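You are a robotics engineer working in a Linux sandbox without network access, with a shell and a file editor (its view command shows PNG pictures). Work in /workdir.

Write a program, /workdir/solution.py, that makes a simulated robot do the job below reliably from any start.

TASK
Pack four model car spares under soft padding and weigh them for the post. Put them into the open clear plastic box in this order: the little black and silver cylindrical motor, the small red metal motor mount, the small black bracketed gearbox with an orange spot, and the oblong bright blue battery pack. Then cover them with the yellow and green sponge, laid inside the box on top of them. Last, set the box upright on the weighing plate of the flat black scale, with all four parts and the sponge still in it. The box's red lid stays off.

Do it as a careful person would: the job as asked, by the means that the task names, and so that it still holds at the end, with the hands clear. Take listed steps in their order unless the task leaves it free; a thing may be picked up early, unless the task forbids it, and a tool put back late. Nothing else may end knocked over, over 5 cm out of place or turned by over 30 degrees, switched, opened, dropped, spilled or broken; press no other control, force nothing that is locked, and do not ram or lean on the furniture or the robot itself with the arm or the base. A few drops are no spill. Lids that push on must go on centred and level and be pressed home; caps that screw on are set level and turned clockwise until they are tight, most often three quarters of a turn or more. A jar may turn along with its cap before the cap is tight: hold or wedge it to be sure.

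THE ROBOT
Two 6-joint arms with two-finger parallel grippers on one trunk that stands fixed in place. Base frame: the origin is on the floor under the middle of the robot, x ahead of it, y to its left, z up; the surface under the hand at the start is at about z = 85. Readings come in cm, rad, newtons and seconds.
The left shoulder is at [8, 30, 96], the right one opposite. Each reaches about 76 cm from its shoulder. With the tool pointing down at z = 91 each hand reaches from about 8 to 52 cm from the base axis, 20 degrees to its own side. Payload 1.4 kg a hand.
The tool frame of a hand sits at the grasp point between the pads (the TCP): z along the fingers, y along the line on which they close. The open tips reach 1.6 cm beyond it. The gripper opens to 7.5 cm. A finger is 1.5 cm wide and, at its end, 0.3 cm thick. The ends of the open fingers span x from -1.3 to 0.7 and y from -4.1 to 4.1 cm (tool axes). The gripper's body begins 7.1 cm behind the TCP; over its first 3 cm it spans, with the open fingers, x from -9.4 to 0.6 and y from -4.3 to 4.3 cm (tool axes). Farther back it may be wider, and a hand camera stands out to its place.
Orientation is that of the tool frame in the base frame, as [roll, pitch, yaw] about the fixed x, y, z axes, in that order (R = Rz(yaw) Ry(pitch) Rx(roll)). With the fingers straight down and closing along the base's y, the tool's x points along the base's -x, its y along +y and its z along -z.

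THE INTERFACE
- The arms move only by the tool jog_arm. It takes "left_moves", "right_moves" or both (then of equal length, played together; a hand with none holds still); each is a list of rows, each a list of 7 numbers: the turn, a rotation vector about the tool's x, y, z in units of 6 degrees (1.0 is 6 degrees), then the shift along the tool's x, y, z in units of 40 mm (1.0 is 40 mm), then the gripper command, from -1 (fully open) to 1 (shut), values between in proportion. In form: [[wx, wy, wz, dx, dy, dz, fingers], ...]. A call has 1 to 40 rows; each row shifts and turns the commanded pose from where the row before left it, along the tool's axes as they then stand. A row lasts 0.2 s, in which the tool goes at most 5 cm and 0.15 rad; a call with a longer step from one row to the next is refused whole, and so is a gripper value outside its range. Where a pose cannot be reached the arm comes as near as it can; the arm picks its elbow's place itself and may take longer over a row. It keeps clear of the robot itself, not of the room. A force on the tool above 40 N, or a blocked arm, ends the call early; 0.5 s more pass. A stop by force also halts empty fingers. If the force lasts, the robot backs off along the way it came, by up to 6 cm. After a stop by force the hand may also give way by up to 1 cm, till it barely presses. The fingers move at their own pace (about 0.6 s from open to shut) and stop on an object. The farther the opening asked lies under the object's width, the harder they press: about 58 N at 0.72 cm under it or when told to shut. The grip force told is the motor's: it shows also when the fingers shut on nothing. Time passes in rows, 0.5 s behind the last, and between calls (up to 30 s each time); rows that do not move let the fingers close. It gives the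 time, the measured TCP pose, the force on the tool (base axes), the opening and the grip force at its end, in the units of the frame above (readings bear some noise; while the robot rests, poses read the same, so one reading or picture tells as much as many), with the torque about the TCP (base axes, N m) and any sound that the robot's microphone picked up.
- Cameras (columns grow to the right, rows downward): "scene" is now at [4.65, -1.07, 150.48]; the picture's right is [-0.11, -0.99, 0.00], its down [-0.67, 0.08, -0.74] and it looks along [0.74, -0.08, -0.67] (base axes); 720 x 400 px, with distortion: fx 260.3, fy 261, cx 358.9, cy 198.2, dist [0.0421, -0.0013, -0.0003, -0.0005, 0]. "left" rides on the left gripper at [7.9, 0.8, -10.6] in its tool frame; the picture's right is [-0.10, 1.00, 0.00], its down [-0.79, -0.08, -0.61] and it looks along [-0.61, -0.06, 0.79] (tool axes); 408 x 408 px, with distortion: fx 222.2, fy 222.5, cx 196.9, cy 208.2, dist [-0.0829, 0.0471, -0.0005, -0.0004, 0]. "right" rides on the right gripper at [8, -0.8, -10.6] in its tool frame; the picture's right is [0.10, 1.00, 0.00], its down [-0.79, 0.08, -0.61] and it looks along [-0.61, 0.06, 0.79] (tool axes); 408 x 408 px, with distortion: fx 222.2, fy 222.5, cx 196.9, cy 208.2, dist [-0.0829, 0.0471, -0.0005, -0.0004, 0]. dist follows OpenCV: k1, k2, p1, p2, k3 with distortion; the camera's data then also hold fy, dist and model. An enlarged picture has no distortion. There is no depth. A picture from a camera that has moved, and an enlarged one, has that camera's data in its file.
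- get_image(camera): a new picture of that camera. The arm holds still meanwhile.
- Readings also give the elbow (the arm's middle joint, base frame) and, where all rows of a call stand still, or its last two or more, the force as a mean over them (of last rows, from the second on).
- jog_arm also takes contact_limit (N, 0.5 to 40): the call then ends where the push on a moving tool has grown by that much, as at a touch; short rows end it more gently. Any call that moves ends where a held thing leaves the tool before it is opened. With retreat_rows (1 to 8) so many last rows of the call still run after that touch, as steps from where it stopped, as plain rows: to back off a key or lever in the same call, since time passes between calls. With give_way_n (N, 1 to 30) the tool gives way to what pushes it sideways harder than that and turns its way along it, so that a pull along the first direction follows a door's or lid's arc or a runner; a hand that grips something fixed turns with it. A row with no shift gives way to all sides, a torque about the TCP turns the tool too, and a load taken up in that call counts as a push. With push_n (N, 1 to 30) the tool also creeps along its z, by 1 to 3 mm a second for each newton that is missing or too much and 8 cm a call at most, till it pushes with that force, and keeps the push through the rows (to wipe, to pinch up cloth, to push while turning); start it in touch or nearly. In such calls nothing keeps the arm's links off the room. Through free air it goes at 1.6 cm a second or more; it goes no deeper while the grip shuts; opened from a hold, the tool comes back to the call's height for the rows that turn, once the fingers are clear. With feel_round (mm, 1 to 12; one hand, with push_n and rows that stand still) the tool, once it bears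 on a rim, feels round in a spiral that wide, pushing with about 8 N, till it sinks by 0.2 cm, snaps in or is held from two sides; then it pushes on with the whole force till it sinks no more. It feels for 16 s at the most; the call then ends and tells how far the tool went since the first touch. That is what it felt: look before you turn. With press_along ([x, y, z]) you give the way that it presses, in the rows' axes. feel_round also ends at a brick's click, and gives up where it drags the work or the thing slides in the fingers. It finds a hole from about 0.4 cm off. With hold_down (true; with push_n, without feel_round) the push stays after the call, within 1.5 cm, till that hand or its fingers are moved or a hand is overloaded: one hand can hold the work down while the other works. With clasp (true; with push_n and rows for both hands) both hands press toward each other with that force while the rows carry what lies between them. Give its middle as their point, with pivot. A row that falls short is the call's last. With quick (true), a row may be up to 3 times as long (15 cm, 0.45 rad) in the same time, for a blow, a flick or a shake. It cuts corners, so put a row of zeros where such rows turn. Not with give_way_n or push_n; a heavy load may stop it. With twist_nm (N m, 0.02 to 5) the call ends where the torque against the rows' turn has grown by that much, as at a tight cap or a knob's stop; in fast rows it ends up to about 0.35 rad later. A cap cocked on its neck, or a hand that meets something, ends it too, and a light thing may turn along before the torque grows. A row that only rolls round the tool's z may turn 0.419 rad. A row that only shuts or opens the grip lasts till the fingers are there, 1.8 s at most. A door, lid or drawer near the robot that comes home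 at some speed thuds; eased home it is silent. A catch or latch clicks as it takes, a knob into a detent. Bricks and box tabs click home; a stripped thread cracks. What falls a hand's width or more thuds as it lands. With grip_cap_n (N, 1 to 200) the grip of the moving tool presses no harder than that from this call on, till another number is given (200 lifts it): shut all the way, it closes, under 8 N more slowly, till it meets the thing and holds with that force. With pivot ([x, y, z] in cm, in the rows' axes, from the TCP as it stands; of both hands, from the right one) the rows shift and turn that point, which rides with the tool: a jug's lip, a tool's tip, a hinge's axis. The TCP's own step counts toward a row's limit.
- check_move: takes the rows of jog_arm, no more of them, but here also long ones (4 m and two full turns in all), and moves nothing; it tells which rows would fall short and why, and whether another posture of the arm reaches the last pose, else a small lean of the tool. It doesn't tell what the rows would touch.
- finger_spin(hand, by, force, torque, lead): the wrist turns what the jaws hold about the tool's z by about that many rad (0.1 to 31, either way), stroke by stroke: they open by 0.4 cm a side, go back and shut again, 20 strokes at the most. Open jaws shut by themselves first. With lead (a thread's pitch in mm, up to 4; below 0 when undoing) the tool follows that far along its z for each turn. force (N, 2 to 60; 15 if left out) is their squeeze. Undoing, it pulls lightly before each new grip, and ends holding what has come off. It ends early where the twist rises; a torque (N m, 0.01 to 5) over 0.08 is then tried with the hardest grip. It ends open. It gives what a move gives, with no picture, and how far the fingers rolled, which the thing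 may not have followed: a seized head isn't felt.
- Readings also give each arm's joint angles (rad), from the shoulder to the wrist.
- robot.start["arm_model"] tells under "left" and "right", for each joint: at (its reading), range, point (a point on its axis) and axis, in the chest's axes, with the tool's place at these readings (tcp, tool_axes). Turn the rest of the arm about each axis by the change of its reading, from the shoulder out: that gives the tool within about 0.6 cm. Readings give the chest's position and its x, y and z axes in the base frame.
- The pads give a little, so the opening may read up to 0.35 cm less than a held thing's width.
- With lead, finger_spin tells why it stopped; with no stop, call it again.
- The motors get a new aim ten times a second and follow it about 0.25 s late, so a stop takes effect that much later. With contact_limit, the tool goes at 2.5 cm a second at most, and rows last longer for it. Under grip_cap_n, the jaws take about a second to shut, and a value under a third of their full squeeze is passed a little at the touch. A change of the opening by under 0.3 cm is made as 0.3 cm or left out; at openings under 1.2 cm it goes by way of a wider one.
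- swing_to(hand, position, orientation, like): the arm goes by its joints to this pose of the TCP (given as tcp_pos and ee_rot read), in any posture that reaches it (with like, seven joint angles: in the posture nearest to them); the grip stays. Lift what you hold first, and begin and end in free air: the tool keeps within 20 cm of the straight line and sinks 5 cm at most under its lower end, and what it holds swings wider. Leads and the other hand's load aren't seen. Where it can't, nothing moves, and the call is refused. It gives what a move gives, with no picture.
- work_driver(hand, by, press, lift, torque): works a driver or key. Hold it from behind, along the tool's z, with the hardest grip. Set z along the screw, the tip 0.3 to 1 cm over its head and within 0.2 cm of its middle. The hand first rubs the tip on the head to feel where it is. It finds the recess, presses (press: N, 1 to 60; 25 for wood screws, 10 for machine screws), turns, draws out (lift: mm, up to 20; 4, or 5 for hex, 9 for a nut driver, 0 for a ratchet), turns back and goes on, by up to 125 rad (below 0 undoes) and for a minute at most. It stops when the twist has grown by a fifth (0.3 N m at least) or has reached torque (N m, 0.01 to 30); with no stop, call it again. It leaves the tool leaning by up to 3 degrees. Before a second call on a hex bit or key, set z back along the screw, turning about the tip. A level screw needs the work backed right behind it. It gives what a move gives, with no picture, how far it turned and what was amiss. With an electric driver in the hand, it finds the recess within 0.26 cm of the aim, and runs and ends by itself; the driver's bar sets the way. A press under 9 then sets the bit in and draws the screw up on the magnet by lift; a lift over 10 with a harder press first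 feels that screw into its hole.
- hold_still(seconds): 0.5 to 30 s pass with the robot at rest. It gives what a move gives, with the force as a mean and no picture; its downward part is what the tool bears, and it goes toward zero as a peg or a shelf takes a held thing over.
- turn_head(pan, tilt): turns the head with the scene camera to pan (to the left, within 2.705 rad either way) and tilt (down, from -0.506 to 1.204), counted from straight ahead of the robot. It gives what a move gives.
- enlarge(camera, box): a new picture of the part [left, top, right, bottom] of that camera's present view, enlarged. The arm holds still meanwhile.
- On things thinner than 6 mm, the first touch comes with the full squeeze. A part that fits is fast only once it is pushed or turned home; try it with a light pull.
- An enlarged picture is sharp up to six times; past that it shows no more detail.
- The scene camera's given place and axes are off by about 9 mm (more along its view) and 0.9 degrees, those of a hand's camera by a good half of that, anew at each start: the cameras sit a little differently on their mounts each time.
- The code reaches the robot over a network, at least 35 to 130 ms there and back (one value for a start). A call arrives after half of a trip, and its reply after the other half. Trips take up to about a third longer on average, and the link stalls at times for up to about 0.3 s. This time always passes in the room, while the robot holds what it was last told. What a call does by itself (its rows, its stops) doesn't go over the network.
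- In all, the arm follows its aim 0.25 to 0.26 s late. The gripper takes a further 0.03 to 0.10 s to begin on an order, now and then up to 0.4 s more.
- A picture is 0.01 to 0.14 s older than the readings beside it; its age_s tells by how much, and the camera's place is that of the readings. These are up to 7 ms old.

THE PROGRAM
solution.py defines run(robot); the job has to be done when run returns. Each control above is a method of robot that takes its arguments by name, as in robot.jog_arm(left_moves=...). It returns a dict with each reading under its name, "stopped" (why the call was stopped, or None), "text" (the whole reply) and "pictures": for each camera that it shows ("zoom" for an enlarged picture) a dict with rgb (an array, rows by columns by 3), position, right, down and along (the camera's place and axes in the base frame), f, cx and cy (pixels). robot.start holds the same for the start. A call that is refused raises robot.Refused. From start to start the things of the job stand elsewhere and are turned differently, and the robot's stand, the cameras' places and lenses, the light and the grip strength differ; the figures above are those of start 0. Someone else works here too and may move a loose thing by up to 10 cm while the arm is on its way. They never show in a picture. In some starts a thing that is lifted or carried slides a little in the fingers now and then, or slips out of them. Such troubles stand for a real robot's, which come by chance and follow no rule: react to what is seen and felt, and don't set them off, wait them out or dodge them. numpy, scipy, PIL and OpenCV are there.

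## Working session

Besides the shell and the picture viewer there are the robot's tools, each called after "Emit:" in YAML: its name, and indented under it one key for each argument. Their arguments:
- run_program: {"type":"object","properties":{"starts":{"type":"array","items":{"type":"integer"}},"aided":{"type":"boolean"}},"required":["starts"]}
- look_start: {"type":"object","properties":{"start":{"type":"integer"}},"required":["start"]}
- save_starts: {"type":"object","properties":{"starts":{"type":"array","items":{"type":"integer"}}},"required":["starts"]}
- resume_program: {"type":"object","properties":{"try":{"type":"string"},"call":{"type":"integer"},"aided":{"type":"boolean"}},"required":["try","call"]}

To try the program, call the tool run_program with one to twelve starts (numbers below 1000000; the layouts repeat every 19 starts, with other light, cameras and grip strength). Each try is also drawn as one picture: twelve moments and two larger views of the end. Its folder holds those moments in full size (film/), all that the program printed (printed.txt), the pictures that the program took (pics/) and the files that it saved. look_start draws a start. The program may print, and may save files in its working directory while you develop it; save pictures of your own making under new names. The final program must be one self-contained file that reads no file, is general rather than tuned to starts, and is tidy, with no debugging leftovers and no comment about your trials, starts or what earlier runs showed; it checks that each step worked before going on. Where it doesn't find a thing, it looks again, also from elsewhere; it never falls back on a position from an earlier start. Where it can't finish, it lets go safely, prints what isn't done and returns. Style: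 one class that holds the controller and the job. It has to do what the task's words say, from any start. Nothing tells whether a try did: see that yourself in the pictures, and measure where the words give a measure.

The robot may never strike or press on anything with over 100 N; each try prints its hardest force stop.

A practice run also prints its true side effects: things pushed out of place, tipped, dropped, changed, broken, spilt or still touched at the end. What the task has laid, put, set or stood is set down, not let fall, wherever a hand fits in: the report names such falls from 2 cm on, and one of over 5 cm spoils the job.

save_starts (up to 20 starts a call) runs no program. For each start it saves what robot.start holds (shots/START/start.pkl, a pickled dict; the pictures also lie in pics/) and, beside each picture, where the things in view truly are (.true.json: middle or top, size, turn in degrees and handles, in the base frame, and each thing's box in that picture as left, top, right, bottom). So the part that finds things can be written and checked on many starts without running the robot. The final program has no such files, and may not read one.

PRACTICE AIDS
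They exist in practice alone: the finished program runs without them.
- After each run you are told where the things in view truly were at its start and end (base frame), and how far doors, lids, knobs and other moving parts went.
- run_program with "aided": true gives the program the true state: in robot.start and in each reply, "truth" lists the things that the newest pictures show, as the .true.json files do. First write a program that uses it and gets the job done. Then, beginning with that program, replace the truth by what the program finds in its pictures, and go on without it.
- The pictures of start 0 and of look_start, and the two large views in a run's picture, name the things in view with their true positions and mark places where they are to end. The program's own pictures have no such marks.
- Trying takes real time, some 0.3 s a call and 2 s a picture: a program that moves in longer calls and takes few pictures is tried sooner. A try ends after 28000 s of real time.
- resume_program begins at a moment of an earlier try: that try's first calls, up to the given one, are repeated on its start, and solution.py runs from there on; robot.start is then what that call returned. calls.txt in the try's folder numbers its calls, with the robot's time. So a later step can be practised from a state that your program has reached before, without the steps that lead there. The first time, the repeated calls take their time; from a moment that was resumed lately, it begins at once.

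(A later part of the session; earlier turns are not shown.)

```bash
cd /workdir/dev; wc -l p*.py; cat p4_job.py
```

```text
  305 p1_head.py
  232 p2_find.py
  427 p3_plan.py
  564 p4_job.py
   92 p9_dev.py
    6 p9x.py
   17 p9y.py
   17 p9z.py
 1660 total
# ------------------------------------------------------------------------------------ the packer

CHART_LOW, CHART_HIGH = np.array([28.0, -58.0]), np.array([92.0, 50.0])
WORK_MIDDLE = np.array([55.0, -2.0, TABLE])
CHART_TILES = [[x, y, TABLE] for x, y in ((46, 20), (68, 22), (46, -24), (68, -26), (56, -2))]
SEARCH_PLACES = [[x, y, TABLE] for x, y in ((50, 16), (52, -22), (64, 20), (66, -18), (44, 34), (60, 0))]
LOOK_RISE, PRESS_DEPTH, TRIES = 7.8, 2.0, 10
READING_DOUBT = np.array([0.08] * 3 + [1.0] * 3)
POSTURE_DOUBTS = np.array([[0.006] * 3 + [0.5, 0.5, 0.2], [0.025] * 3 + [0.7, 0.7, 0.3]])
STILL_SCORE = {"box": 0.33, "sponge": 0.5, **dict.fromkeys(PARTS, 0.33)}
SHINE_WEIGHT = {"motor": 2.0, "gearbox": -2.0}
GRIP_FORCE = {"sponge": 8.0, "box": 200.0, **dict.fromkeys(PARTS, 25.0)}


def raised(pose, rise):
    return pose + [0, 0, rise, 0, 0, 0]


def mounted(view, pose):
    """A view given in the tool's frame, in the base frame."""
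    axes = tool_axes(pose)
    return changed(view, eye=pose[:3] + axes @ view.eye, axes=axes @ view.axes)


class Packer:
    """Moves the arms, keeps track of the things, and does the job step by step."""

    def __init__(self, robot):
        self.robot, self.state = robot, dict(robot.start)
        self.hands = [Record(name=name, side=side, shoulder=SHOULDER * [1, side, 1], shift=np.zeros(3),
                             twist=np.zeros(3), lens=np.zeros(3), matched=False, opening=FULL_OPENING, load=None)
                      for name, side in SIDES.items()]
        self.head, self.head_fix, self.chart, self.table = None, np.zeros(6), None, None
        self.things, self.packed, self.missed = {}, {}, {}
        self.sponge_sunk = False  # whether it has been seen or felt to lie under the rim

    # ---- moving

    def call(self, control, **arguments):
        reply = getattr(self.robot, control)(**arguments)
        self.state.update(reply)
        return reply

    def reading(self, hand):
        return (np.array(self.state[hand.name + "_tcp_pos"], float),
                Rotation.from_euler("xyz", self.state[hand.name + "_ee_rot"]).as_matrix())

    def pose(self, hand):
        """Where the tool truly is, as far as its camera has shown."""
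        position, axes = self.reading(hand)
        return tool_pose(position + hand.shift, skew(hand, position, axes) @ axes)

    def jog(self, hand, steps, **limits):
        """Plays rows of six numbers with the hand's opening, and tells whether they ran to their end."""
        rows = [[*map(float, step), 1 - 2 * hand.opening / FULL_OPENING] for step in steps]
        return all(not self.call("jog_arm", **{hand.name + "_moves": rows[first:first + 40]}, **limits)["stopped"]
                   for first in range(0, len(rows), 40))

    def move(self, hand, goal, pace=3.0, **limits):
        """Goes to a pose at about this many cm a row, easing in and out."""
        start = self.pose(hand)
        way = route(hand, start, goal, np.linspace(0, 1, 9))
        turns = Rotation.from_matrix(tool_axes(way))
        length = np.maximum(np.linalg.norm(np.diff(way[:, :3], axis=0), axis=1),
                            34 * (turns[:-1].inv() * turns[1:]).magnitude()).max() * 8
        times = np.linspace(0, 1, int(length / pace) + 2)
        position, axes = as_read(hand, route(hand, start, goal, times - 0.07 * np.sin(2 * np.pi * times)))
        turns = Rotation.from_matrix(axes)
        steps = np.c_[(turns[:-1].inv() * turns[1:]).as_rotvec() / rad(6),
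                      turns[:-1].inv().apply(np.diff(position, axis=0)) / 4]
        return self.jog(hand, steps, **limits)

    def miss(self, hand, goal):
        """How far the tool is from a pose, in cm; a tenth of a rad counts as half a cm."""
        error = self.pose(hand) - goal
        return max(np.linalg.norm(error[:3]), 5 * np.abs(wrap(error[3:])).max())

    def settle_at(self, hand, goal, tolerance, pace=1.0, **limits):
        """Moves to a pose and makes up for what the soft joints fall short by."""
        for _ in range(3):
            if not self.move(hand, goal, pace, **limits):
                return False
            if self.miss(hand, goal) < tolerance:
                break
        return True

    def shrug(self, hand):
        """Raises the tool a little by the shoulder alone: it lags, and the wrist would dip the fingers meanwhile."""
        start = self.pose(hand)
        for _ in range(3):
            self.move(hand, shrugged(hand, self.pose(hand), 2.0), 1.0)
            if self.pose(hand)[2] > start[2] + 0.3:
                break

    def withdraw(self, hand, goal, pace):
        self.shrug(hand)
        self.settle_at(hand, goal, 0.8, pace)

    def above(self, hand, pose, z):
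        """The pose raised to this height, tilted and drawn in as far as the arm needs for that."""
        inward, tilt = combinations(np.arange(0, 25, 0.5), rad([0, 5, -5, 10, -10]))
        poses = np.tile(raised(pose, max(z - pose[2], 0)), (len(tilt), 1))
        poses[:, :2] -= np.outer(inward, [np.cos(bearing(hand, pose)), np.sin(bearing(hand, pose))])
        poses[:, 4] += tilt
        return poses[np.argmin(inward + 12 * np.abs(tilt) + 100 * (joint_room(hand, poses) < 0.03))]

    def travel(self, hand, goal, z=TRAVEL_Z, pace=3.0):
        """Goes to a pose by way of a height that clears the things on the table."""
        for pose in (self.above(hand, self.pose(hand), z), self.above(hand, goal, z), goal):
            if self.miss(hand, pose) > 0.6 and not self.move(hand, pose, pace):
                return False
        return True

    def park(self, hand):
        """Takes the hand out to its side, clear of the table and of the head's view."""
        hand.opening = FULL_OPENING
        self.travel(hand, np.array([22, hand.side * 55, 101, hand.side * rad(57), rad(10), 0]))

    def set_fingers(self, hand, opening, **limits):
        hand.opening = opening
        self.jog(hand, np.zeros((4, 6)), **limits)

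    def width(self, hand):
        return self.state[hand.name + "_grip_width"]

    # ---- seeing

    def zoom(self, point, half):
        """The head's enlarged view round a point; half is half its height in the camera's own pixels."""
        half = np.array([1.8 * half, half])
        size = np.array(self.head.seen.shape[::-1])
        middle = np.clip(project(nudged(self.head, self.head_fix, self.head.eye), np.array(point)), half, size - half)
        reply = self.robot.enlarge(camera="scene", box=[int(v) for v in np.r_[middle - half, middle + half]])
        return nudged(make_view(reply["pictures"]["zoom"]), self.head_fix, self.head.eye)

    def hand_view(self, hand):
        """A new picture of the hand's camera, in the tool's frame, without the fingers and their load."""
        view = make_view(self.robot.get_image(camera=hand.name)["pictures"][hand.name])
        position, axes = self.reading(hand)
        view = changed(view, eye=axes.T @ (view.eye - position) + hand.lens, axes=axes.T @ view.axes)
        edges = finger_edges(self.width(hand), np.array(FINGER_Z))
        pieces = [finger[:, k:k + 2].reshape(-1, 3) for finger in edges for k in range(len(FINGER_Z) - 1)]
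        if hand.load and hand.load.name != "box":
            pieces.append(hand.load.corners)
        return changed(view, seen=(~grown(paint(view, pieces), 4)).astype(np.float32))

    def look(self, hand):
        """Corrects the hand's pose by the table's grain, and gives its camera's view."""
        view, pose = self.hand_view(hand), self.pose(hand)
        for doubt in POSTURE_DOUBTS:
            match = register(self.chart, mounted(view, pose), pose[:3], doubt, 14)
            hand.matched = match and np.linalg.norm(hand.shift + match.nudge[3:]) < 2.5
            if hand.matched:
                spin, shift = turn(match.nudge[:3]), match.nudge[3:]
                self.correct(hand, self.reading(hand), spin @ tool_axes(pose), pose[:3] + shift)
                break
        return mounted(view, self.pose(hand))

    @staticmethod
    def correct(hand, reading, true_axes, true_position):
        position, axes = reading
        hand.shift = true_position - position
        hand.twist = np.linalg.solve(wrist(hand, position, axes)[2], Rotation.from_matrix(true_axes @ axes.T).as_rotvec())

    def make_chart(self, tiles):
        self.chart = stitch(tiles, CHART_LOW, CHART_HIGH, GRAIN_PER_CM)
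        self.chart.pattern = grain(self.chart, self.chart.grid)[0]
        self.table = read_colours(self.chart).table

    def vantages(self, hand):
        """Poses from which the hand sees much bare table, best first and well apart."""
        swing, out = combinations(rad(np.arange(-55, 56, 5)), np.arange(38, 57, 3))
        spots = hand.shoulder[:2] + out[:, None] * np.c_[np.cos(swing), np.sin(swing)]
        poses = np.c_[spots, np.full(len(out), TRAVEL_Z), swing, rad(np.clip(1.8 * (out - 36), 5, 35)), 0 * out]
        bare = blur(bare_table(self.chart), 5 * GRAIN_PER_CM)
        scores = sample(self.chart, bare, np.insert(spots, 2, TABLE, axis=1)[None])[0] - 0.004 * out
        free = (joint_room(hand, poses) > 0.03) & (distance("clutter", self.things["clutter"], poses[:, :3] * [1, 1, 0]) > 5)
        chosen = []
        for pose in poses[free][np.argsort(-scores[free])]:
            if all(np.linalg.norm(pose[:2] - other[:2]) > 12 for other in chosen):
                chosen.append(pose)
        return chosen

    def calibrate(self, hand):
        """Finds the hand camera's place on the hand, and matches two of its views with the chart."""
        sightings = []
        for pose in self.vantages(hand)[:5]:
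            self.travel(hand, pose)
            view, reading = self.hand_view(hand), self.reading(hand)
            shift = camera_shift([view])
            hand.lens = hand.lens + shift
            view = mounted(changed(view, eye=view.eye + shift), tool_pose(*reading))
            match = register(self.chart, view, reading[0], READING_DOUBT, 30)
            if match:
                sightings.append(changed(match, view=view, tcp=reading[0], hand=hand, reading=reading))
            if len(sightings) == 2:
                break
        self.park(hand)
        if not sightings:
            raise RuntimeError(f"the {hand.name} hand's camera does not recognise the table")
        return sightings

    def set_up(self):
        """Clears the head's view, charts the table, and brings the three cameras into agreement."""
        for hand in self.hands:
            self.park(hand)
        self.call("turn_head", pan=0.0, tilt=0.9)
        self.head = make_view(self.robot.get_image(camera="scene")["pictures"]["scene"])
        tiles = [self.zoom(point, 50) for point in CHART_TILES] + [self.zoom(WORK_MIDDLE, 100)]
        self.make_chart(tiles)
        self.things = self.recognise(tiles, {}, None)
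        sightings = [sighting for hand in self.hands for sighting in self.calibrate(hand)]
        self.head_fix, *nudges = head_nudge(self.head, sightings)
        for sighting, nudge in zip(sightings, nudges):
            position, axes = sighting.reading
            self.correct(sighting.hand, sighting.reading, turn(nudge[:3]) @ axes, position + nudge[3:])
        self.make_chart([nudged(tile, self.head_fix, self.head.eye) for tile in tiles])
        self.survey()

    def find_box(self, views):
        """The box on the table or on the scale, or None; its x axis keeps its direction from look to look."""
        old = self.things.get("box", Record(at=WORK_MIDDLE, yaw=rad(-90)))
        box = fit_box(views, old.at, 1.5, old.yaw + rad([-4, 0, 4]))
        if box.score < 0.6:
            box = fit_box(views, WORK_MIDDLE, 32, old.yaw + rad(np.arange(-88, 91, 4)))
        if box.score < 0.4:
            return None
        on_scale = "scale" in self.things and distance("scale", self.things["scale"], box.at * [1, 1, 0]) < 0
        level, height = TABLE + on_scale * SHAPES["scale"].size[2], SHAPES["box"].size[2]
        near = cast(views[0].eye, box.at + height * UP - views[0].eye, level + height) - height * UP
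        return fit_box(views, near, 1.0, box.yaw + rad([-2, 0, 2]))

    def recognise(self, views, things, close_view):
        """Adds to the known things those that these views show on the table, and maps what else is there."""
        view, things = read_colours(stitch(views, CHART_LOW, CHART_HIGH, 8), self.table), dict(things)
        for name, find in (("box", lambda visible: self.find_box(views)),
                           ("scale", lambda visible: find_scale(view, visible, self.things.get("scale"))),
                           ("sponge", lambda visible: find_sponge(view, visible))):
            if name not in things and name not in self.packed:
                thing = find(view.known & ~covered(view, things))
                things.update({name: thing} if thing else {})
        visible = view.known & (~(covered(view, things) | shaded(view, things)) | view.blue | view.vivid)
        spots = [spot for spot in spot_parts(view, visible)
                 if "box" not in things or beside(to_local(things["box"], spot.at), 15, 8, RIM_CORNER) > 0]
        if close_view:
            wanted = [name for name in PARTS if name not in things and name not in self.packed]
            things.update(self.name_parts(spots, wanted, things, close_view))
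        for spot in spots:
            visible &= np.linalg.norm(view.grid - spot.at, axis=-1) > 3
        return {"clutter": clutter_map(view, visible), **things}

    def survey(self, known=()):
        """Finds what lies on the table in the head's view, besides the known things."""
        self.things = self.recognise([self.zoom(WORK_MIDDLE, 100)], known, lambda spot: self.zoom(spot.at, 25))

    def search(self, name):
        """Looks again with the head, then with the hands' cameras, first where the box hides the table."""
        self.survey(self.things)
        places = np.array(SEARCH_PLACES, float)
        if "box" in self.things:
            over_rim = to_world(self.things["box"], [[along, 0, 11] for along in (-5, 5)])
            places = np.vstack([cast(self.head.eye, over_rim - self.head.eye, TABLE), places])
        for place in places:
            if name in self.things:
                return
            patch = place + prism(3, 3, 0, 2)[:20]
            best = min((viewpoint(hand, patch, self.things) for hand in self.hands), key=lambda option: option.cost)
            if best.cost < WORST_COST:
                self.travel(best.hand, best.pose)
                view = self.look(best.hand)
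                view.seen *= paint(view, [place + prism(14, 14, 0, 14)])
                self.things = self.recognise([view], self.things, lambda spot: view)
                self.park(best.hand)
        if name not in self.things:
            raise RuntimeError(f"the {name} is not to be seen")

    def name_parts(self, spots, wanted, things, close_view):
        """Tells by close views which of the small things is which of the wanted parts."""
        fits = {}
        for index, spot in enumerate(spots):
            names = [name for name in spot.names if name in wanted]
            known = [name for name in names if name in self.things and np.linalg.norm(self.things[name].at - spot.at) < 0.8]
            if known and known[0] != wanted[0]:
                fits[index, known[0]] = self.things[known[0]]
            elif names:
                views, yaws = [close_view(spot)], rad(np.arange(0, 360, 10))
                fits.update({(index, name): fit_small(views, self.table, things, name, spot.at, yaws) for name in names})
        merits = np.zeros((len(spots), len(wanted)))
        for (index, name), fit in fits.items():
            if fit.score > 0.4:
                merits[index, wanted.index(name)] = 2 + fit.score + SHINE_WEIGHT.get(name, 0) * (fit.shine - 0.15)
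        return {wanted[column]: fits[index, wanted[column]]
                for index, column in zip(*linear_sum_assignment(merits, maximize=True)) if merits[index, column]}

    def see_packed(self, views, name):
        """The part as these views show it on the box's floor, or None."""
        box = self.things["box"]
        others = {key: placed(box, self.packed[key]) if key in self.packed else self.things[key]
                  for key in PARTS if key != name and key in {**self.packed, **self.things}}
        return find_packed(views, box, name, others)

    def see_cover(self, views):
        """The sponge as these views show it inside the box, or None. One that rests on the rim is noted as a thing."""
        box = self.things["box"]
        cover = find_cover(views, box, SPONGE_TOP)
        self.sponge_sunk = cover and (self.sponge_sunk or lies_flat(cover))
        if cover and not self.sponge_sunk:
            self.things["sponge"] = placed(box, find_cover(views, box, PERCHED_TOP) or cover)
        return cover if self.sponge_sunk else None

    def is_placed(self, name, laid=None):
        """Tells whether the head sees the thing where it belongs, and notes where the packed things lie.

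        A part that is hidden by the rim counts as packed if it was laid there and the box has stayed."""
        box = self.things.get("box")
        if name == "box":
            scale = self.things.get("scale")
            return bool(box and scale and np.linalg.norm(to_local(scale, box.at)[:2] - [PLATE_OFFSET, 0]) < 2.2)
        self.packed.pop(name, None)
        if not box or name in self.things and not laid:
            return False
        views = [self.zoom(box.at + 2 * UP, 36)]
        thing = self.see_cover(views) if name == "sponge" else self.see_packed(views, name)
        if not thing and name in PARTS and laid and name not in self.things:
            thing = laid if np.linalg.norm(laid.box.at - box.at) < 1.5 else None
        if thing:
            self.packed[name] = thing
            self.things.pop(name, None)
        for earlier in PARTS[:PARTS.index(name)] if name in PARTS else ():
            self.packed[earlier] = self.see_packed(views, earlier) or self.packed[earlier]
        return bool(thing)

    # ---- handling

    def refit(self, view, name):
        """The thing as this view shows it, if it is still at its last known place."""
        old = self.things[name]
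        if name == "box":
            new, play = fit_box([view], old.at, 2.5, [old.yaw]), 2.5
        else:
            new, play = fit_small([view], self.table, self.things, name, old.at, [old.yaw]), 1.5
        still = new.score > STILL_SCORE[name] and np.abs(new.at - old.at).max() < play
        return changed(old, at=new.at) if still else None

    def vantage(self, hand, name, hover):
        """The pose over a thing, or one near it if the hand's camera could not see the thing well from there."""
        length, width, height = SHAPES[name].size
        top = to_world(self.things[name], np.insert(outline(length / 2, width / 2, width / 3), 2, height, axis=1))
        return viewpoint(hand, top, self.things, hover).pose

    def descend(self, hand, pose, rises):
        """Goes down to a pose in stages, gently, till something bears the hand. Tells whether it got there."""
        for rise in rises:
            ran = self.settle_at(hand, backed(pose, rise), 0.22 if rise == rises[-1] else 0.45, contact_limit=18)
            if not ran or self.pose(hand)[2] > pose[2] + rise + 0.7:
                break
        return self.miss(hand, pose) < 0.6

    def holds(self, hand):
        least = {"box": 0.1, "sponge": 1.5}.get(hand.load.name, 0.6)
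        return self.width(hand) > least

    def inspect(self, hand, name, hover):
        """Takes the hand over a thing, and gives the thing as its camera sees it, or None.

        If that camera misses the thing, the head has to see it at the same place once more."""
        old = self.things[name]
        confirmed = np.linalg.norm(self.missed.pop(name, np.inf) - old.at) < 0.8
        if not self.travel(hand, self.vantage(hand, name, None if confirmed else hover)):
            return None
        new = self.refit(self.look(hand), name)
        if not new and not confirmed:
            self.missed[name] = old.at
            return None
        return new or old

    def pick(self, name, plan):
        """Takes the thing up, and tells whether the hand holds it."""
        hand, old, rise = plan.hand, self.things[name], PICK_RISE[name]
        hand.opening = FULL_OPENING if name == "box" else plan.opening
        new = self.inspect(hand, name, backed(plan.pose, LOOK_RISE))
        if not new:
            return False
        hand.opening, hover, matched = plan.opening, backed(carried(plan.pose, old, new), rise), hand.matched
        if self.miss(hand, hover) > 2.5:
            self.travel(hand, hover, TABLE + 11)
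            self.look(hand)
            if hand.matched and not matched:  # the hand's first sighting was off by what has now been corrected
                new = old
        self.things[name], pose = new, carried(plan.pose, old, new)
        if self.descend(hand, pose, (2.8, 1.4, 0)):
            self.set_fingers(hand, 0.0, grip_cap_n=GRIP_FORCE[name])
            hand.load = load_of(name, new, self.pose(hand), plan.width)
            if name == "sponge":
                self.sponge_sunk = not on_table(new) and not self.holds(hand)
            if self.holds(hand):
                self.withdraw(hand, lift_off(hand, hand.load, self.things), 1.0 if name == "box" else 1.8)
                if self.holds(hand):
                    return True
        hand.load = None
        self.set_fingers(hand, plan.opening)
        self.withdraw(hand, backed(np.r_[self.pose(hand)[:2], pose[2:]], rise), 2.0)
        return False

    def aim_at_box(self, hand):
        """Carries the load over the box. Gives the pose for setting it down there, or None."""
        name, start, confirmed = hand.load.name, self.pose(hand), False
        for _ in range(TRIES):
            old, place = self.things["box"], set_down(hand, hand.load, self.things, self.packed)
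            if place is None:
                return None
            self.carry(hand, self.vantage(hand, "box", backed(place.pose, PLACE_RISE[name])))
            if not self.holds(hand):
                return None
            new = self.refit(self.look(hand), "box") or confirmed and old
            if new:
                self.things["box"] = new
                pose = carried(place.pose, old, new)
                self.carry(hand, backed(pose, PLACE_RISE[name]))
                return pose
            self.carry(hand, start)
            new = self.find_box([self.zoom(WORK_MIDDLE, 100)])
            if new is None:
                return None
            self.things["box"], confirmed = new, np.linalg.norm(new.at - old.at) < 1
        return None

    def aim_at_scale(self, hand):
        """Carries the box over the scale. Gives the pose for setting it down there, or None."""
        scale, place = self.things["scale"], set_down(hand, hand.load, self.things, self.packed)
        if place is None:
            return None
        self.carry(hand, backed(place.pose, PLACE_RISE["box"]))
        view = stitch([self.zoom(scale.at, 60)], scale.at[:2] - 18, scale.at[:2] + 18, 8)
        bare = grown(bare_table(view), -1) & grown(silhouette(view, "scale", scale), -1.4 * view.per_cm)
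        return None if bare.sum() > 6 * view.per_cm ** 2 else place.pose

    def carry(self, hand, goal):
        """Takes the load to a pose without letting it sink under the higher of the way's two ends."""
        if hand.load.name == "box":
            self.settle_at(hand, goal, 0.8, 1.3)
        elif self.miss(hand, goal) > 0.8:
            self.travel(hand, goal, max(goal[2], self.pose(hand)[2] - 0.5), 2.2)

    def release(self, hand, pose):
        """Lets go and draws the fingers out.

        Fingers that meet the box's walls would lift it: they ease off, and open further a little higher up."""
        load, hand.load = hand.load, None
        opening = FULL_OPENING if load.name == "sponge" else release_opening(load)
        for _ in range(4):
            self.set_fingers(hand, opening)
            if self.width(hand) < opening - 0.1:
                self.set_fingers(hand, self.width(hand) - 0.32)
            if self.width(hand) > load.width + SLACK - 0.1:
                break
            self.shrug(hand)
        self.withdraw(hand, backed(pose, max(PLACE_RISE[load.name], 4.5)), 1.2)
        self.set_fingers(hand, FULL_OPENING)

    def put(self, hand):
        """Sets the load down at its place, or back where it was. Gives its pose in the box's frame, or None."""
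        load = hand.load
        for fall in (1.1, 1.4, 1.8):  # how far over its place it may be held up
            pose = self.aim_at_scale(hand) if load.name == "box" else self.aim_at_box(hand)
            if pose is None or not self.holds(hand):
                break
            self.descend(hand, pose, (-0.2,) if load.name == "box" else (3.0, 1.4, 0))
            box, now, held = self.things["box"], self.pose(hand), self.holds(hand)
            if now[2] < pose[2] + fall or not held:
                self.release(hand, pose)
                corners = tool_points(now, load.corners)
                laid = Record(at=np.r_[corners.mean(0)[:2], corners[:, 2].min()], yaw=now[3] + load.yaw, box=box)
                return inside_box(box, laid) if held else None
            self.withdraw(hand, backed(pose, PLACE_RISE[load.name]), 1.2)
        self.put_aside(hand, load.source)
        return None

    def put_aside(self, hand, pose):
        """Sets the load down on the table."""
        if self.holds(hand):
            self.carry(hand, backed(pose, PICK_RISE[hand.load.name]))
            self.descend(hand, pose, (1.4, 0))
            self.release(hand, pose)
        hand.load = None

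    def fetch_box(self, plan):
        """Stands the box at a handier place on the table."""
        if self.pick("box", plan):
            place = plan.destination(plan.hand, plan.hand.load, self.things, self.packed) or plan.place
            self.put_aside(plan.hand, place.pose)
            self.things["box"] = plan.box
        self.park(plan.hand)

    def draw_nearer(self, name, plan):
        """Presses the fingertips on a thing that cannot be gripped where it lies, and slides it to a better place."""
        hand, hover = plan.hand, backed(plan.pose, DRAG_RISE)
        if self.inspect(hand, name, hover):
            hand.opening = plan.opening
            if self.travel(hand, hover, TABLE + 11) and self.settle_at(hand, raised(plan.pose, 1.2), 0.3):
                self.move(hand, raised(plan.pose, -PRESS_DEPTH), 0.8)
                self.move(hand, np.r_[plan.end[:2], self.pose(hand)[2], plan.end[3:]], 0.8)
            self.withdraw(hand, backed(self.pose(hand), DRAG_RISE), 1.5)
        self.park(hand)

    def advance(self, name):
        """Takes a thing to its place or, if that cannot be done well, prepares the way. Tells how it was laid."""
        carry_plan = partial(plan_transfer, self.hands, name, packed=self.packed)
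        drag_plan = partial(plan_drag, self.hands, name)
        plan, fetch, drag, laid = carry_plan(self.things), None, None, None
        if name != "box":
            if (not plan or plan.place.cost > TIGHT_COST[name]) and grasp_options(self.hands, name, self.things, self.packed):
                fetch = plan_fetch(self.hands, self.things, self.packed, carry_plan)
            if not plan and not fetch and on_table(self.things[name]):
                drag = drag_plan(self.things)
                fetch = not drag and plan_fetch(self.hands, self.things, self.packed, drag_plan)
        if fetch and (not plan or fetch.cost < plan.cost):
            self.fetch_box(fetch)
        elif plan:
            laid = self.put(plan.hand) if self.pick(name, plan) else None
            self.park(plan.hand)
        elif drag:
            self.draw_nearer(name, drag)
        else:
            raise RuntimeError(f"the {name} is out of reach")
        return laid

    def transfer(self, name):
        """Brings a thing to its place, trying again till the head sees it there."""
        laid = None
        for _ in range(TRIES):
            if self.is_placed(name, laid):
                return
            for needed in ("box", "scale" if name == "box" else name):
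                if needed not in self.things:
                    self.search(needed)
            laid = self.advance(name)
            self.survey()
        if not self.is_placed(name, laid):
            raise RuntimeError(f"the {name} could not be brought to its place")

    def let_go(self):
        """Puts back what a hand still holds, and takes the hands clear."""
        for hand in self.hands:
            with suppress(self.robot.Refused):
                if hand.load:
                    self.put_aside(hand, hand.load.source)
                self.park(hand)

    def run(self):
        """Does the steps in order. The last two come up again, as a check that they still hold."""
        steps = [*PARTS, "sponge", "box", "sponge", "box"]
        try:
            self.set_up()
            while steps:
                self.transfer(steps[0])
                steps.pop(0)
        except Exception as trouble:
            print(f"Not done: {', '.join(dict.fromkeys(steps))} ({trouble}).")
            self.let_go()


def run(robot):
    Packer(robot).run()
```

```bash
cd /workdir/dev; cat p1_head.py
```

```text
"""Pack four model car spares under a sponge in a clear box and set the box on the scale.

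The head camera maps the table and finds the things on it. The arms' readings are some degrees off,
so each hand finds its true pose by matching the table's grain in its own camera against that map.
Lengths are in cm and angles in rad. A tool pose is [x, y, z, heading, tilt, lean]: the heading
points away from the hand's camera, the tilt turns the fingers from straight down toward the heading,
and the lean turns them along the line on which they close.
"""
from contextlib import suppress
from functools import partial
from itertools import product
from types import SimpleNamespace as Record

import cv2
import numpy as np
from scipy.ndimage import map_coordinates
from scipy.optimize import least_squares, linear_sum_assignment
from scipy.spatial.transform import Rotation

TABLE, TABLE_THICKNESS = 85.0, 3.2
SIDES = {"left": 1, "right": -1}
UP = np.array([0, 0, 1.0])
rad = np.radians


# ---------------------------------------------------------------------------------------- shapes

def outline(half_x, half_y, corner):
    """Points round a rectangle with rounded corners."""
    turn = np.concatenate([np.linspace(k, k + 1, 5) for k in range(4)]) * np.pi / 2
    signs = np.repeat([[1, 1], [-1, 1], [-1, -1], [1, -1]], 5, axis=0)
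    return signs * [half_x - corner, half_y - corner] + corner * np.c_[np.cos(turn), np.sin(turn)]


def prism(half_x, half_y, height, corner=0.1, at=(0, 0)):
    ring = outline(half_x, half_y, corner) + at
    return np.vstack([np.insert(ring, 2, z, axis=1) for z in (0, height)])


def roller(radius, start, end, height):
    """A cylinder that lies along y with its axis at this height."""
    ring = outline(radius, radius, radius) + [0, height]
    return np.vstack([np.insert(ring, 1, y, axis=1) for y in (start, end)])


# Each thing is a union of convex pieces that stand on z = 0. Its grips are the directions in which
# the fingers may close on it, as (degrees from its x axis, width, cost).
SHAPES = {
    "motor": Record(
        size=(1.6, 3.2, 1.5), grips=[(0, 1.6, 0.0), (90, 2.1, 1.5)],
        pieces=[roller(0.71, -1.05, 0.85, 0.75), prism(0.8, 0.1, 1.5, at=(0, 0.95)),
                roller(0.1, 1.0, 1.9, 0.75)]),
    "mount": Record(
        size=(1.4, 1.9, 1.0), grips=[(0, 1.4, 0.0), (90, 1.9, 0.5)],
        pieces=[prism(0.7, 0.68, 0.8, at=(0, -0.27)), prism(0.23, 0.48, 1.0, at=(0.47, 0.47))]),
    "gearbox": Record(
        size=(2.3, 2.4, 1.2), grips=[(0, 2.3, 0.0), (90, 2.4, 0.3)],
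        pieces=[prism(0.72, 0.72, 1.1, 0.72, at=(-0.3, 0.2)), prism(0.45, 0.45, 1.1, 0.45, at=(0.7, 0.05)),
                prism(0.27, 1.2, 0.8, at=(-0.85, 0))]),
    "battery": Record(
        size=(3.8, 2.3, 1.0), grips=[(90, 2.3, 0.0), (0, 3.8, 0.5)], pieces=[prism(1.9, 1.13, 0.95, 0.2)]),
    "sponge": Record(size=(9.0, 6.0, 3.2), grips=[(90, 6.0, 0.0)], pieces=[prism(4.5, 3.0, 3.2, 0.6)]),
    "scale": Record(size=(22.0, 17.0, 1.8), pieces=[np.vstack([
        np.insert(outline(9.7, 7.2, 1.5), 2, 0, axis=1), np.insert(outline(11.0, 8.5, 2.0), 2, 1.8, axis=1)])]),
    "box": Record(size=(16.2, 9.0, 6.1), pieces=[np.vstack([
        np.insert(outline(7.15, 3.65, 2.0), 2, 0, axis=1), np.insert(outline(8.1, 4.5, 2.6), 2, 6.1, axis=1)])]),
}
PARTS = ("motor", "mount", "gearbox", "battery")
RIM_WIDTH, RIM_CORNER, WALL_THICKNESS, WALL_SLOPE, BOX_FLOOR = 0.5, 2.6, 0.7, 0.08, 0.4
SPONGE_TOP, PERCHED_TOP = 5.0, 8.0  # over the foot of the box, as it lies on the parts or on the rim
PLATE_OFFSET, DISPLAY_OFFSET = -1.8, 8.6  # along the scale's x axis

# A finger, at these z of the tool: its thickness and the x of its back edge.
FINGER_Z = (-6.5, -5.0, -4.0, -3.0, -2.0, -1.0, 0.0, 1.0, 1.3, 1.6)
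FINGER_THICKNESS = (2.3, 2.3, 1.95, 1.52, 1.11, 0.72, 0.53, 0.355, 0.29, 0.2)
FINGER_BACK = (-9.4, -8.5, -5.7, -4.2, -3.34, -2.74, -2.09, -1.34, -0.98, -0.4)
FINGER_FRONT, FULL_OPENING = 0.5, 7.5


def turn(vector):
    return Rotation.from_rotvec(vector).as_matrix()


def to_world(thing, points):
    """Points in a thing's own frame (origin in the middle of its foot) in the base frame."""
    return np.asarray(points, float) @ turn([0, 0, thing.yaw]).T + thing.at


def to_local(thing, points):
    return (points - thing.at) @ turn([0, 0, thing.yaw])


def placed(box, inner):
    """A pose given in the box's frame, in the base frame."""
    return Record(at=to_world(box, inner.at), yaw=box.yaw + inner.yaw)


def inside_box(box, thing):
    """A pose given in the base frame, in the box's frame."""
    return changed(thing, at=to_local(box, thing.at), yaw=thing.yaw - box.yaw)


def wrap(angle, period=2 * np.pi):
    return (angle + period / 2) % period - period / 2


def finger_edges(opening, z):
    """Four edges of each finger at these z: outer front, inner back, inner front and outer back."""
    thick, back = np.interp(z, FINGER_Z, FINGER_THICKNESS), np.interp(z, FINGER_Z, FINGER_BACK)
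    front, inner = np.full(len(z), FINGER_FRONT), np.full(len(z), opening / 2)
    edges = [(front, inner + thick), (back, inner), (front, inner), (back, inner + thick)]
    return np.array([[np.c_[x, side * y, z] for x, y in edges] for side in (-1, 1)])


# --------------------------------------------------------------------------------------- cameras

def make_view(picture):
    axes = Rotation.from_matrix(np.c_[picture["right"], picture["down"], picture["along"]]).as_matrix()
    logs = np.log(cv2.GaussianBlur(picture["rgb"].astype(np.float32), (0, 0), 0.5) + 10)
    return Record(logs=logs, seen=np.ones(logs.shape[:2], np.float32), eye=np.array(picture["position"], float),
                  axes=axes, focal=np.array([picture["f"], picture.get("fy", picture["f"])]),
                  centre=np.array([picture["cx"], picture["cy"]]), dist=picture.get("dist", np.zeros(5)))


def changed(record, **fields):
    return Record(**{**vars(record), **fields})


def nudged(view, nudge, pivot):
    """The view with its camera turned about the pivot by nudge[:3] and shifted by nudge[3:]."""
    spin = turn(nudge[:3])
    return changed(view, eye=pivot + nudge[3:] + spin @ (view.eye - pivot), axes=spin @ view.axes)


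def project(view, points):
    local = (points - view.eye) @ view.axes
    x, y = np.moveaxis(local[..., :2] / np.maximum(local[..., 2:], 1e-3), -1, 0)
    k1, k2, p1, p2 = view.dist[:4]
    r2 = np.minimum(x * x + y * y, 4)
    gain = 1 + k1 * r2 + k2 * r2 * r2
    return np.stack([x * gain + 2 * p1 * x * y + p2 * (r2 + 2 * x * x),
                     y * gain + 2 * p2 * x * y + p1 * (r2 + 2 * y * y)], -1) * view.focal + view.centre


def cast(eye, directions, z):
    """Where rays from the eye meet the level z."""
    return eye + directions * (z - eye[..., 2:]) / np.minimum(directions[..., 2:], -1e-3)


def level_grid(low, high, z, per_cm):
    x, y = np.meshgrid(*(np.arange(a, b, 1 / per_cm) for a, b in zip(low, high)))
    return np.dstack([x, y, np.full(x.shape, z)])


def sample(view, image, points):
    pixels = np.clip(project(view, points), -99, 9999).astype(np.float32)
    return cv2.remap(image, pixels[..., 0], pixels[..., 1], cv2.INTER_LINEAR)


def stitch(views, low, high, per_cm, level=TABLE):
    """One view straight down on a level, from views that share their eye."""
    grid = level_grid(low, high, level, per_cm)
    seen = [sample(view, cv2.erode(view.seen, None, borderValue=0), grid) > 0.99 for view in views]
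    count = np.sum(seen, 0, dtype=np.float32)
    logs = sum(sample(view, view.logs, grid) * mask[..., None] for view, mask in zip(views, seen))
    eye = views[0].eye
    return Record(logs=logs / np.maximum(count, 1)[..., None], seen=np.minimum(count, 1), eye=eye,
                  axes=np.diag([1.0, 1.0, -1.0]), focal=np.full(2, per_cm * (eye[2] - level)),
                  centre=(eye[:2] - low) * per_cm, dist=np.zeros(5), grid=grid, per_cm=per_cm)


def blur(image, sigma, mask=None):
    if mask is None:
        return cv2.GaussianBlur(image.astype(np.float32), (0, 0), sigma)
    return blur(image * mask, sigma) / (blur(mask, sigma) + 1e-4)


def disc(radius):
    return cv2.getStructuringElement(cv2.MORPH_ELLIPSE, (2 * round(radius) + 1,) * 2)


def grown(mask, radius):
    """The mask widened by so many pixels, or narrowed if that is below zero."""
    return (cv2.dilate if radius > 0 else cv2.erode)(mask.astype(np.uint8), disc(abs(radius))) > 0


def hues(logs):
    """Redness and yellowness of each pixel; both are near zero for grey."""
    return logs[..., 0] - logs[..., 1:].mean(-1), logs[..., 1] - logs[..., 2]


def bare_table(view):
    red, yellow = hues(view.logs)
    return (red > 0.25) & (red < 1.25) & (np.abs(yellow - 0.04) < 0.3 * red) & (view.seen > 0)


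# ----------------------------------------------------------------------- finding the hand's pose

GRAIN_PER_CM = 8


def grain(view, grid):
    """The table's fine pattern in colour and in gloss, seen from above, and where it shows."""
    red, grey = (np.maximum(np.exp(logs) - 9, 1) for logs in (view.logs[..., 0], view.logs[..., 1:].mean(-1)))
    layers = sample(view, np.dstack([np.log(np.maximum(red ** 2.2 - grey ** 2.2, 1)) / 2.2, np.log(grey),
                                     bare_table(view)]).astype(np.float32), grid)
    mask = grown(layers[..., 2] > 0.99, -2).astype(np.float32)
    bands = [(blur(layers[..., k], 1.1, mask) - blur(layers[..., k], wide, mask)) * mask
             for k, wide in enumerate((3.5, 6))]
    return np.dstack([band / np.sqrt(blur(band * band, 5, mask) + 1e-6) for band in bands]), mask


def match_grain(chart, view, half, reach):
    """Middles of table patches as the view places them, and where the chart has the same patches."""
    origin = chart.grid[0, 0, :2]
    span = min(2.2 * (view.eye[2] - TABLE), 30)
    low, high = (np.clip((view.eye[:2] + s * span - origin) * GRAIN_PER_CM, 0, chart.grid.shape[1::-1]).astype(int)
                 for s in (-1, 1))
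    grid = chart.grid[low[1]:high[1], low[0]:high[0]]
    if min(grid.shape[:2]) < 8:
        return np.zeros((2, 0, 3))
    pattern, mask = grain(view, grid)
    half, reach = int(half * GRAIN_PER_CM), int(reach * GRAIN_PER_CM)
    padded = np.pad(chart.pattern, [(half + reach,) * 2] * 2 + [(0, 0)])[low[1]:, low[0]:]
    size, pairs = 2 * (half + reach) + 1, []
    for i in range(half, mask.shape[0] - half, 12):
        for j in range(half, mask.shape[1] - half, 12):
            patch = np.s_[i - half:i + half + 1, j - half:j + half + 1]
            if mask[patch].mean() < 0.6:
                continue
            score = cv2.matchTemplate(padded[i:i + size, j:j + size], pattern[patch], cv2.TM_CCORR)
            row, col = np.unravel_index(score.argmax(), score.shape)
            if 0 < row < 2 * reach and 0 < col < 2 * reach and score.max() > 0.4 * mask[patch].sum():
                peaks = (score[row, col - 1:col + 2], score[row - 1:row + 2, col])
                fine = [0.5 * (a - c) / (a - 2 * b + c - 1e-9) for a, b, c in peaks]
                middle = grid[patch][mask[patch] > 0].mean(0)
                pairs.append((middle, middle + np.r_[np.add([col, row], fine) - reach, 0] / GRAIN_PER_CM))
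    return np.array(pairs).reshape(-1, 2, 3).transpose(1, 0, 2)


def misses(view, rays, targets):
    """How far rays (in the camera's axes) land on the table from their targets."""
    return (cast(view.eye, rays @ view.axes.T, TABLE) - targets)[:, :2]


def register(chart, view, pivot, doubt, least):
    """The nudge about the pivot that makes a hand's view agree with the chart in at least so many patches, or None.

    The doubt says how large each of the nudge's six numbers may well be."""
    nudge = np.zeros(6)
    for half, reach, tolerance in ((2.5, 1.5 + 45 * doubt[0], 0.7), (2.0, 1.5, 0.35), (1.5, 0.6, 0.2)):
        now = nudged(view, nudge, pivot)
        sources, targets = match_grain(chart, now, half, reach)
        if len(sources) < 0.6 * least:
            return None
        rays = (sources - now.eye) @ now.axes
        good = cv2.estimateAffine2D(sources[:, :2].copy(), targets[:, :2].copy(),
                                    ransacReprojThreshold=tolerance)[1].ravel() > 0
        for _ in range(3):
            nudge = least_squares(
                lambda x: np.r_[misses(nudged(view, x, pivot), rays, targets)[good].ravel() * 1.5 / tolerance, x / doubt],
                nudge, loss="soft_l1").x
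            good = np.linalg.norm(misses(nudged(view, nudge, pivot), rays, targets), axis=1) < tolerance
    if good.sum() < max(least, 0.5 * len(good)):
        return None
    return Record(nudge=nudge, rays=rays[good], targets=targets[good])


def head_nudge(head, sightings):
    """The nudges of the head's camera and of each sighting that make the views and readings agree best."""
    def errors(x):
        fixed = nudged(head, x[:6], head.eye)
        rows = [x[:3] / 0.01, x[3:6] / 0.6]
        for sighting, nudge in zip(sightings, x[6:].reshape(-1, 6)):
            targets = cast(fixed.eye, (sighting.targets - head.eye) @ head.axes @ fixed.axes.T, TABLE)
            view = nudged(sighting.view, nudge, sighting.tcp)
            rows += [misses(view, sighting.rays, targets).ravel() / 0.15, nudge[:3] / 0.08, nudge[3:] / 0.35]
        return np.concatenate(rows)
    return least_squares(errors, np.concatenate([np.zeros(6)] + [s.nudge for s in sightings])).x.reshape(-1, 6)


def camera_shift(views):
    """How far a hand camera sits from its given place, from the edges of the open fingers.

    The views are in the tool's frame."""
    lines = finger_edges(FULL_OPENING, np.arange(1.4, -4.1, -0.15))[:, :2]
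    lines = [lines[0, 0], lines[1, 0], lines[0, 1, :26], lines[1, 1, :26]]
    lines += [np.linspace([FINGER_FRONT, y, 1.6], [FINGER_FRONT, y + 0.15, 1.6], 7) for y in (-3.98, 3.83)]
    points = np.vstack([(line[1:] + line[:-1]) / 2 for line in lines])
    along = np.vstack([np.diff(project(views[0], line), axis=0) for line in lines])
    along /= np.linalg.norm(along, axis=1, keepdims=True)
    slopes = [(view, np.gradient(blur(view.logs[..., k], 0.6))) for view in views for k in (0, 1)]
    best = np.zeros(3)
    for span, steps in ((1.6, 21), (0.2, 9), (0.05, 5)):
        shifts = best + np.stack(np.meshgrid(*[np.linspace(-span, span, steps)] * 3), -1).reshape(-1, 3)
        score = 0
        for view, (down, right) in slopes:
            where = np.moveaxis(project(view, points - shifts[:, None])[..., ::-1], -1, 0)
            across = (map_coordinates(right, where, order=1) * along[:, 1]
                      - map_coordinates(down, where, order=1) * along[:, 0])
            score = score + np.sqrt(np.abs(across)).sum(1)
        best = shifts[score.argmax()]
    return best
```

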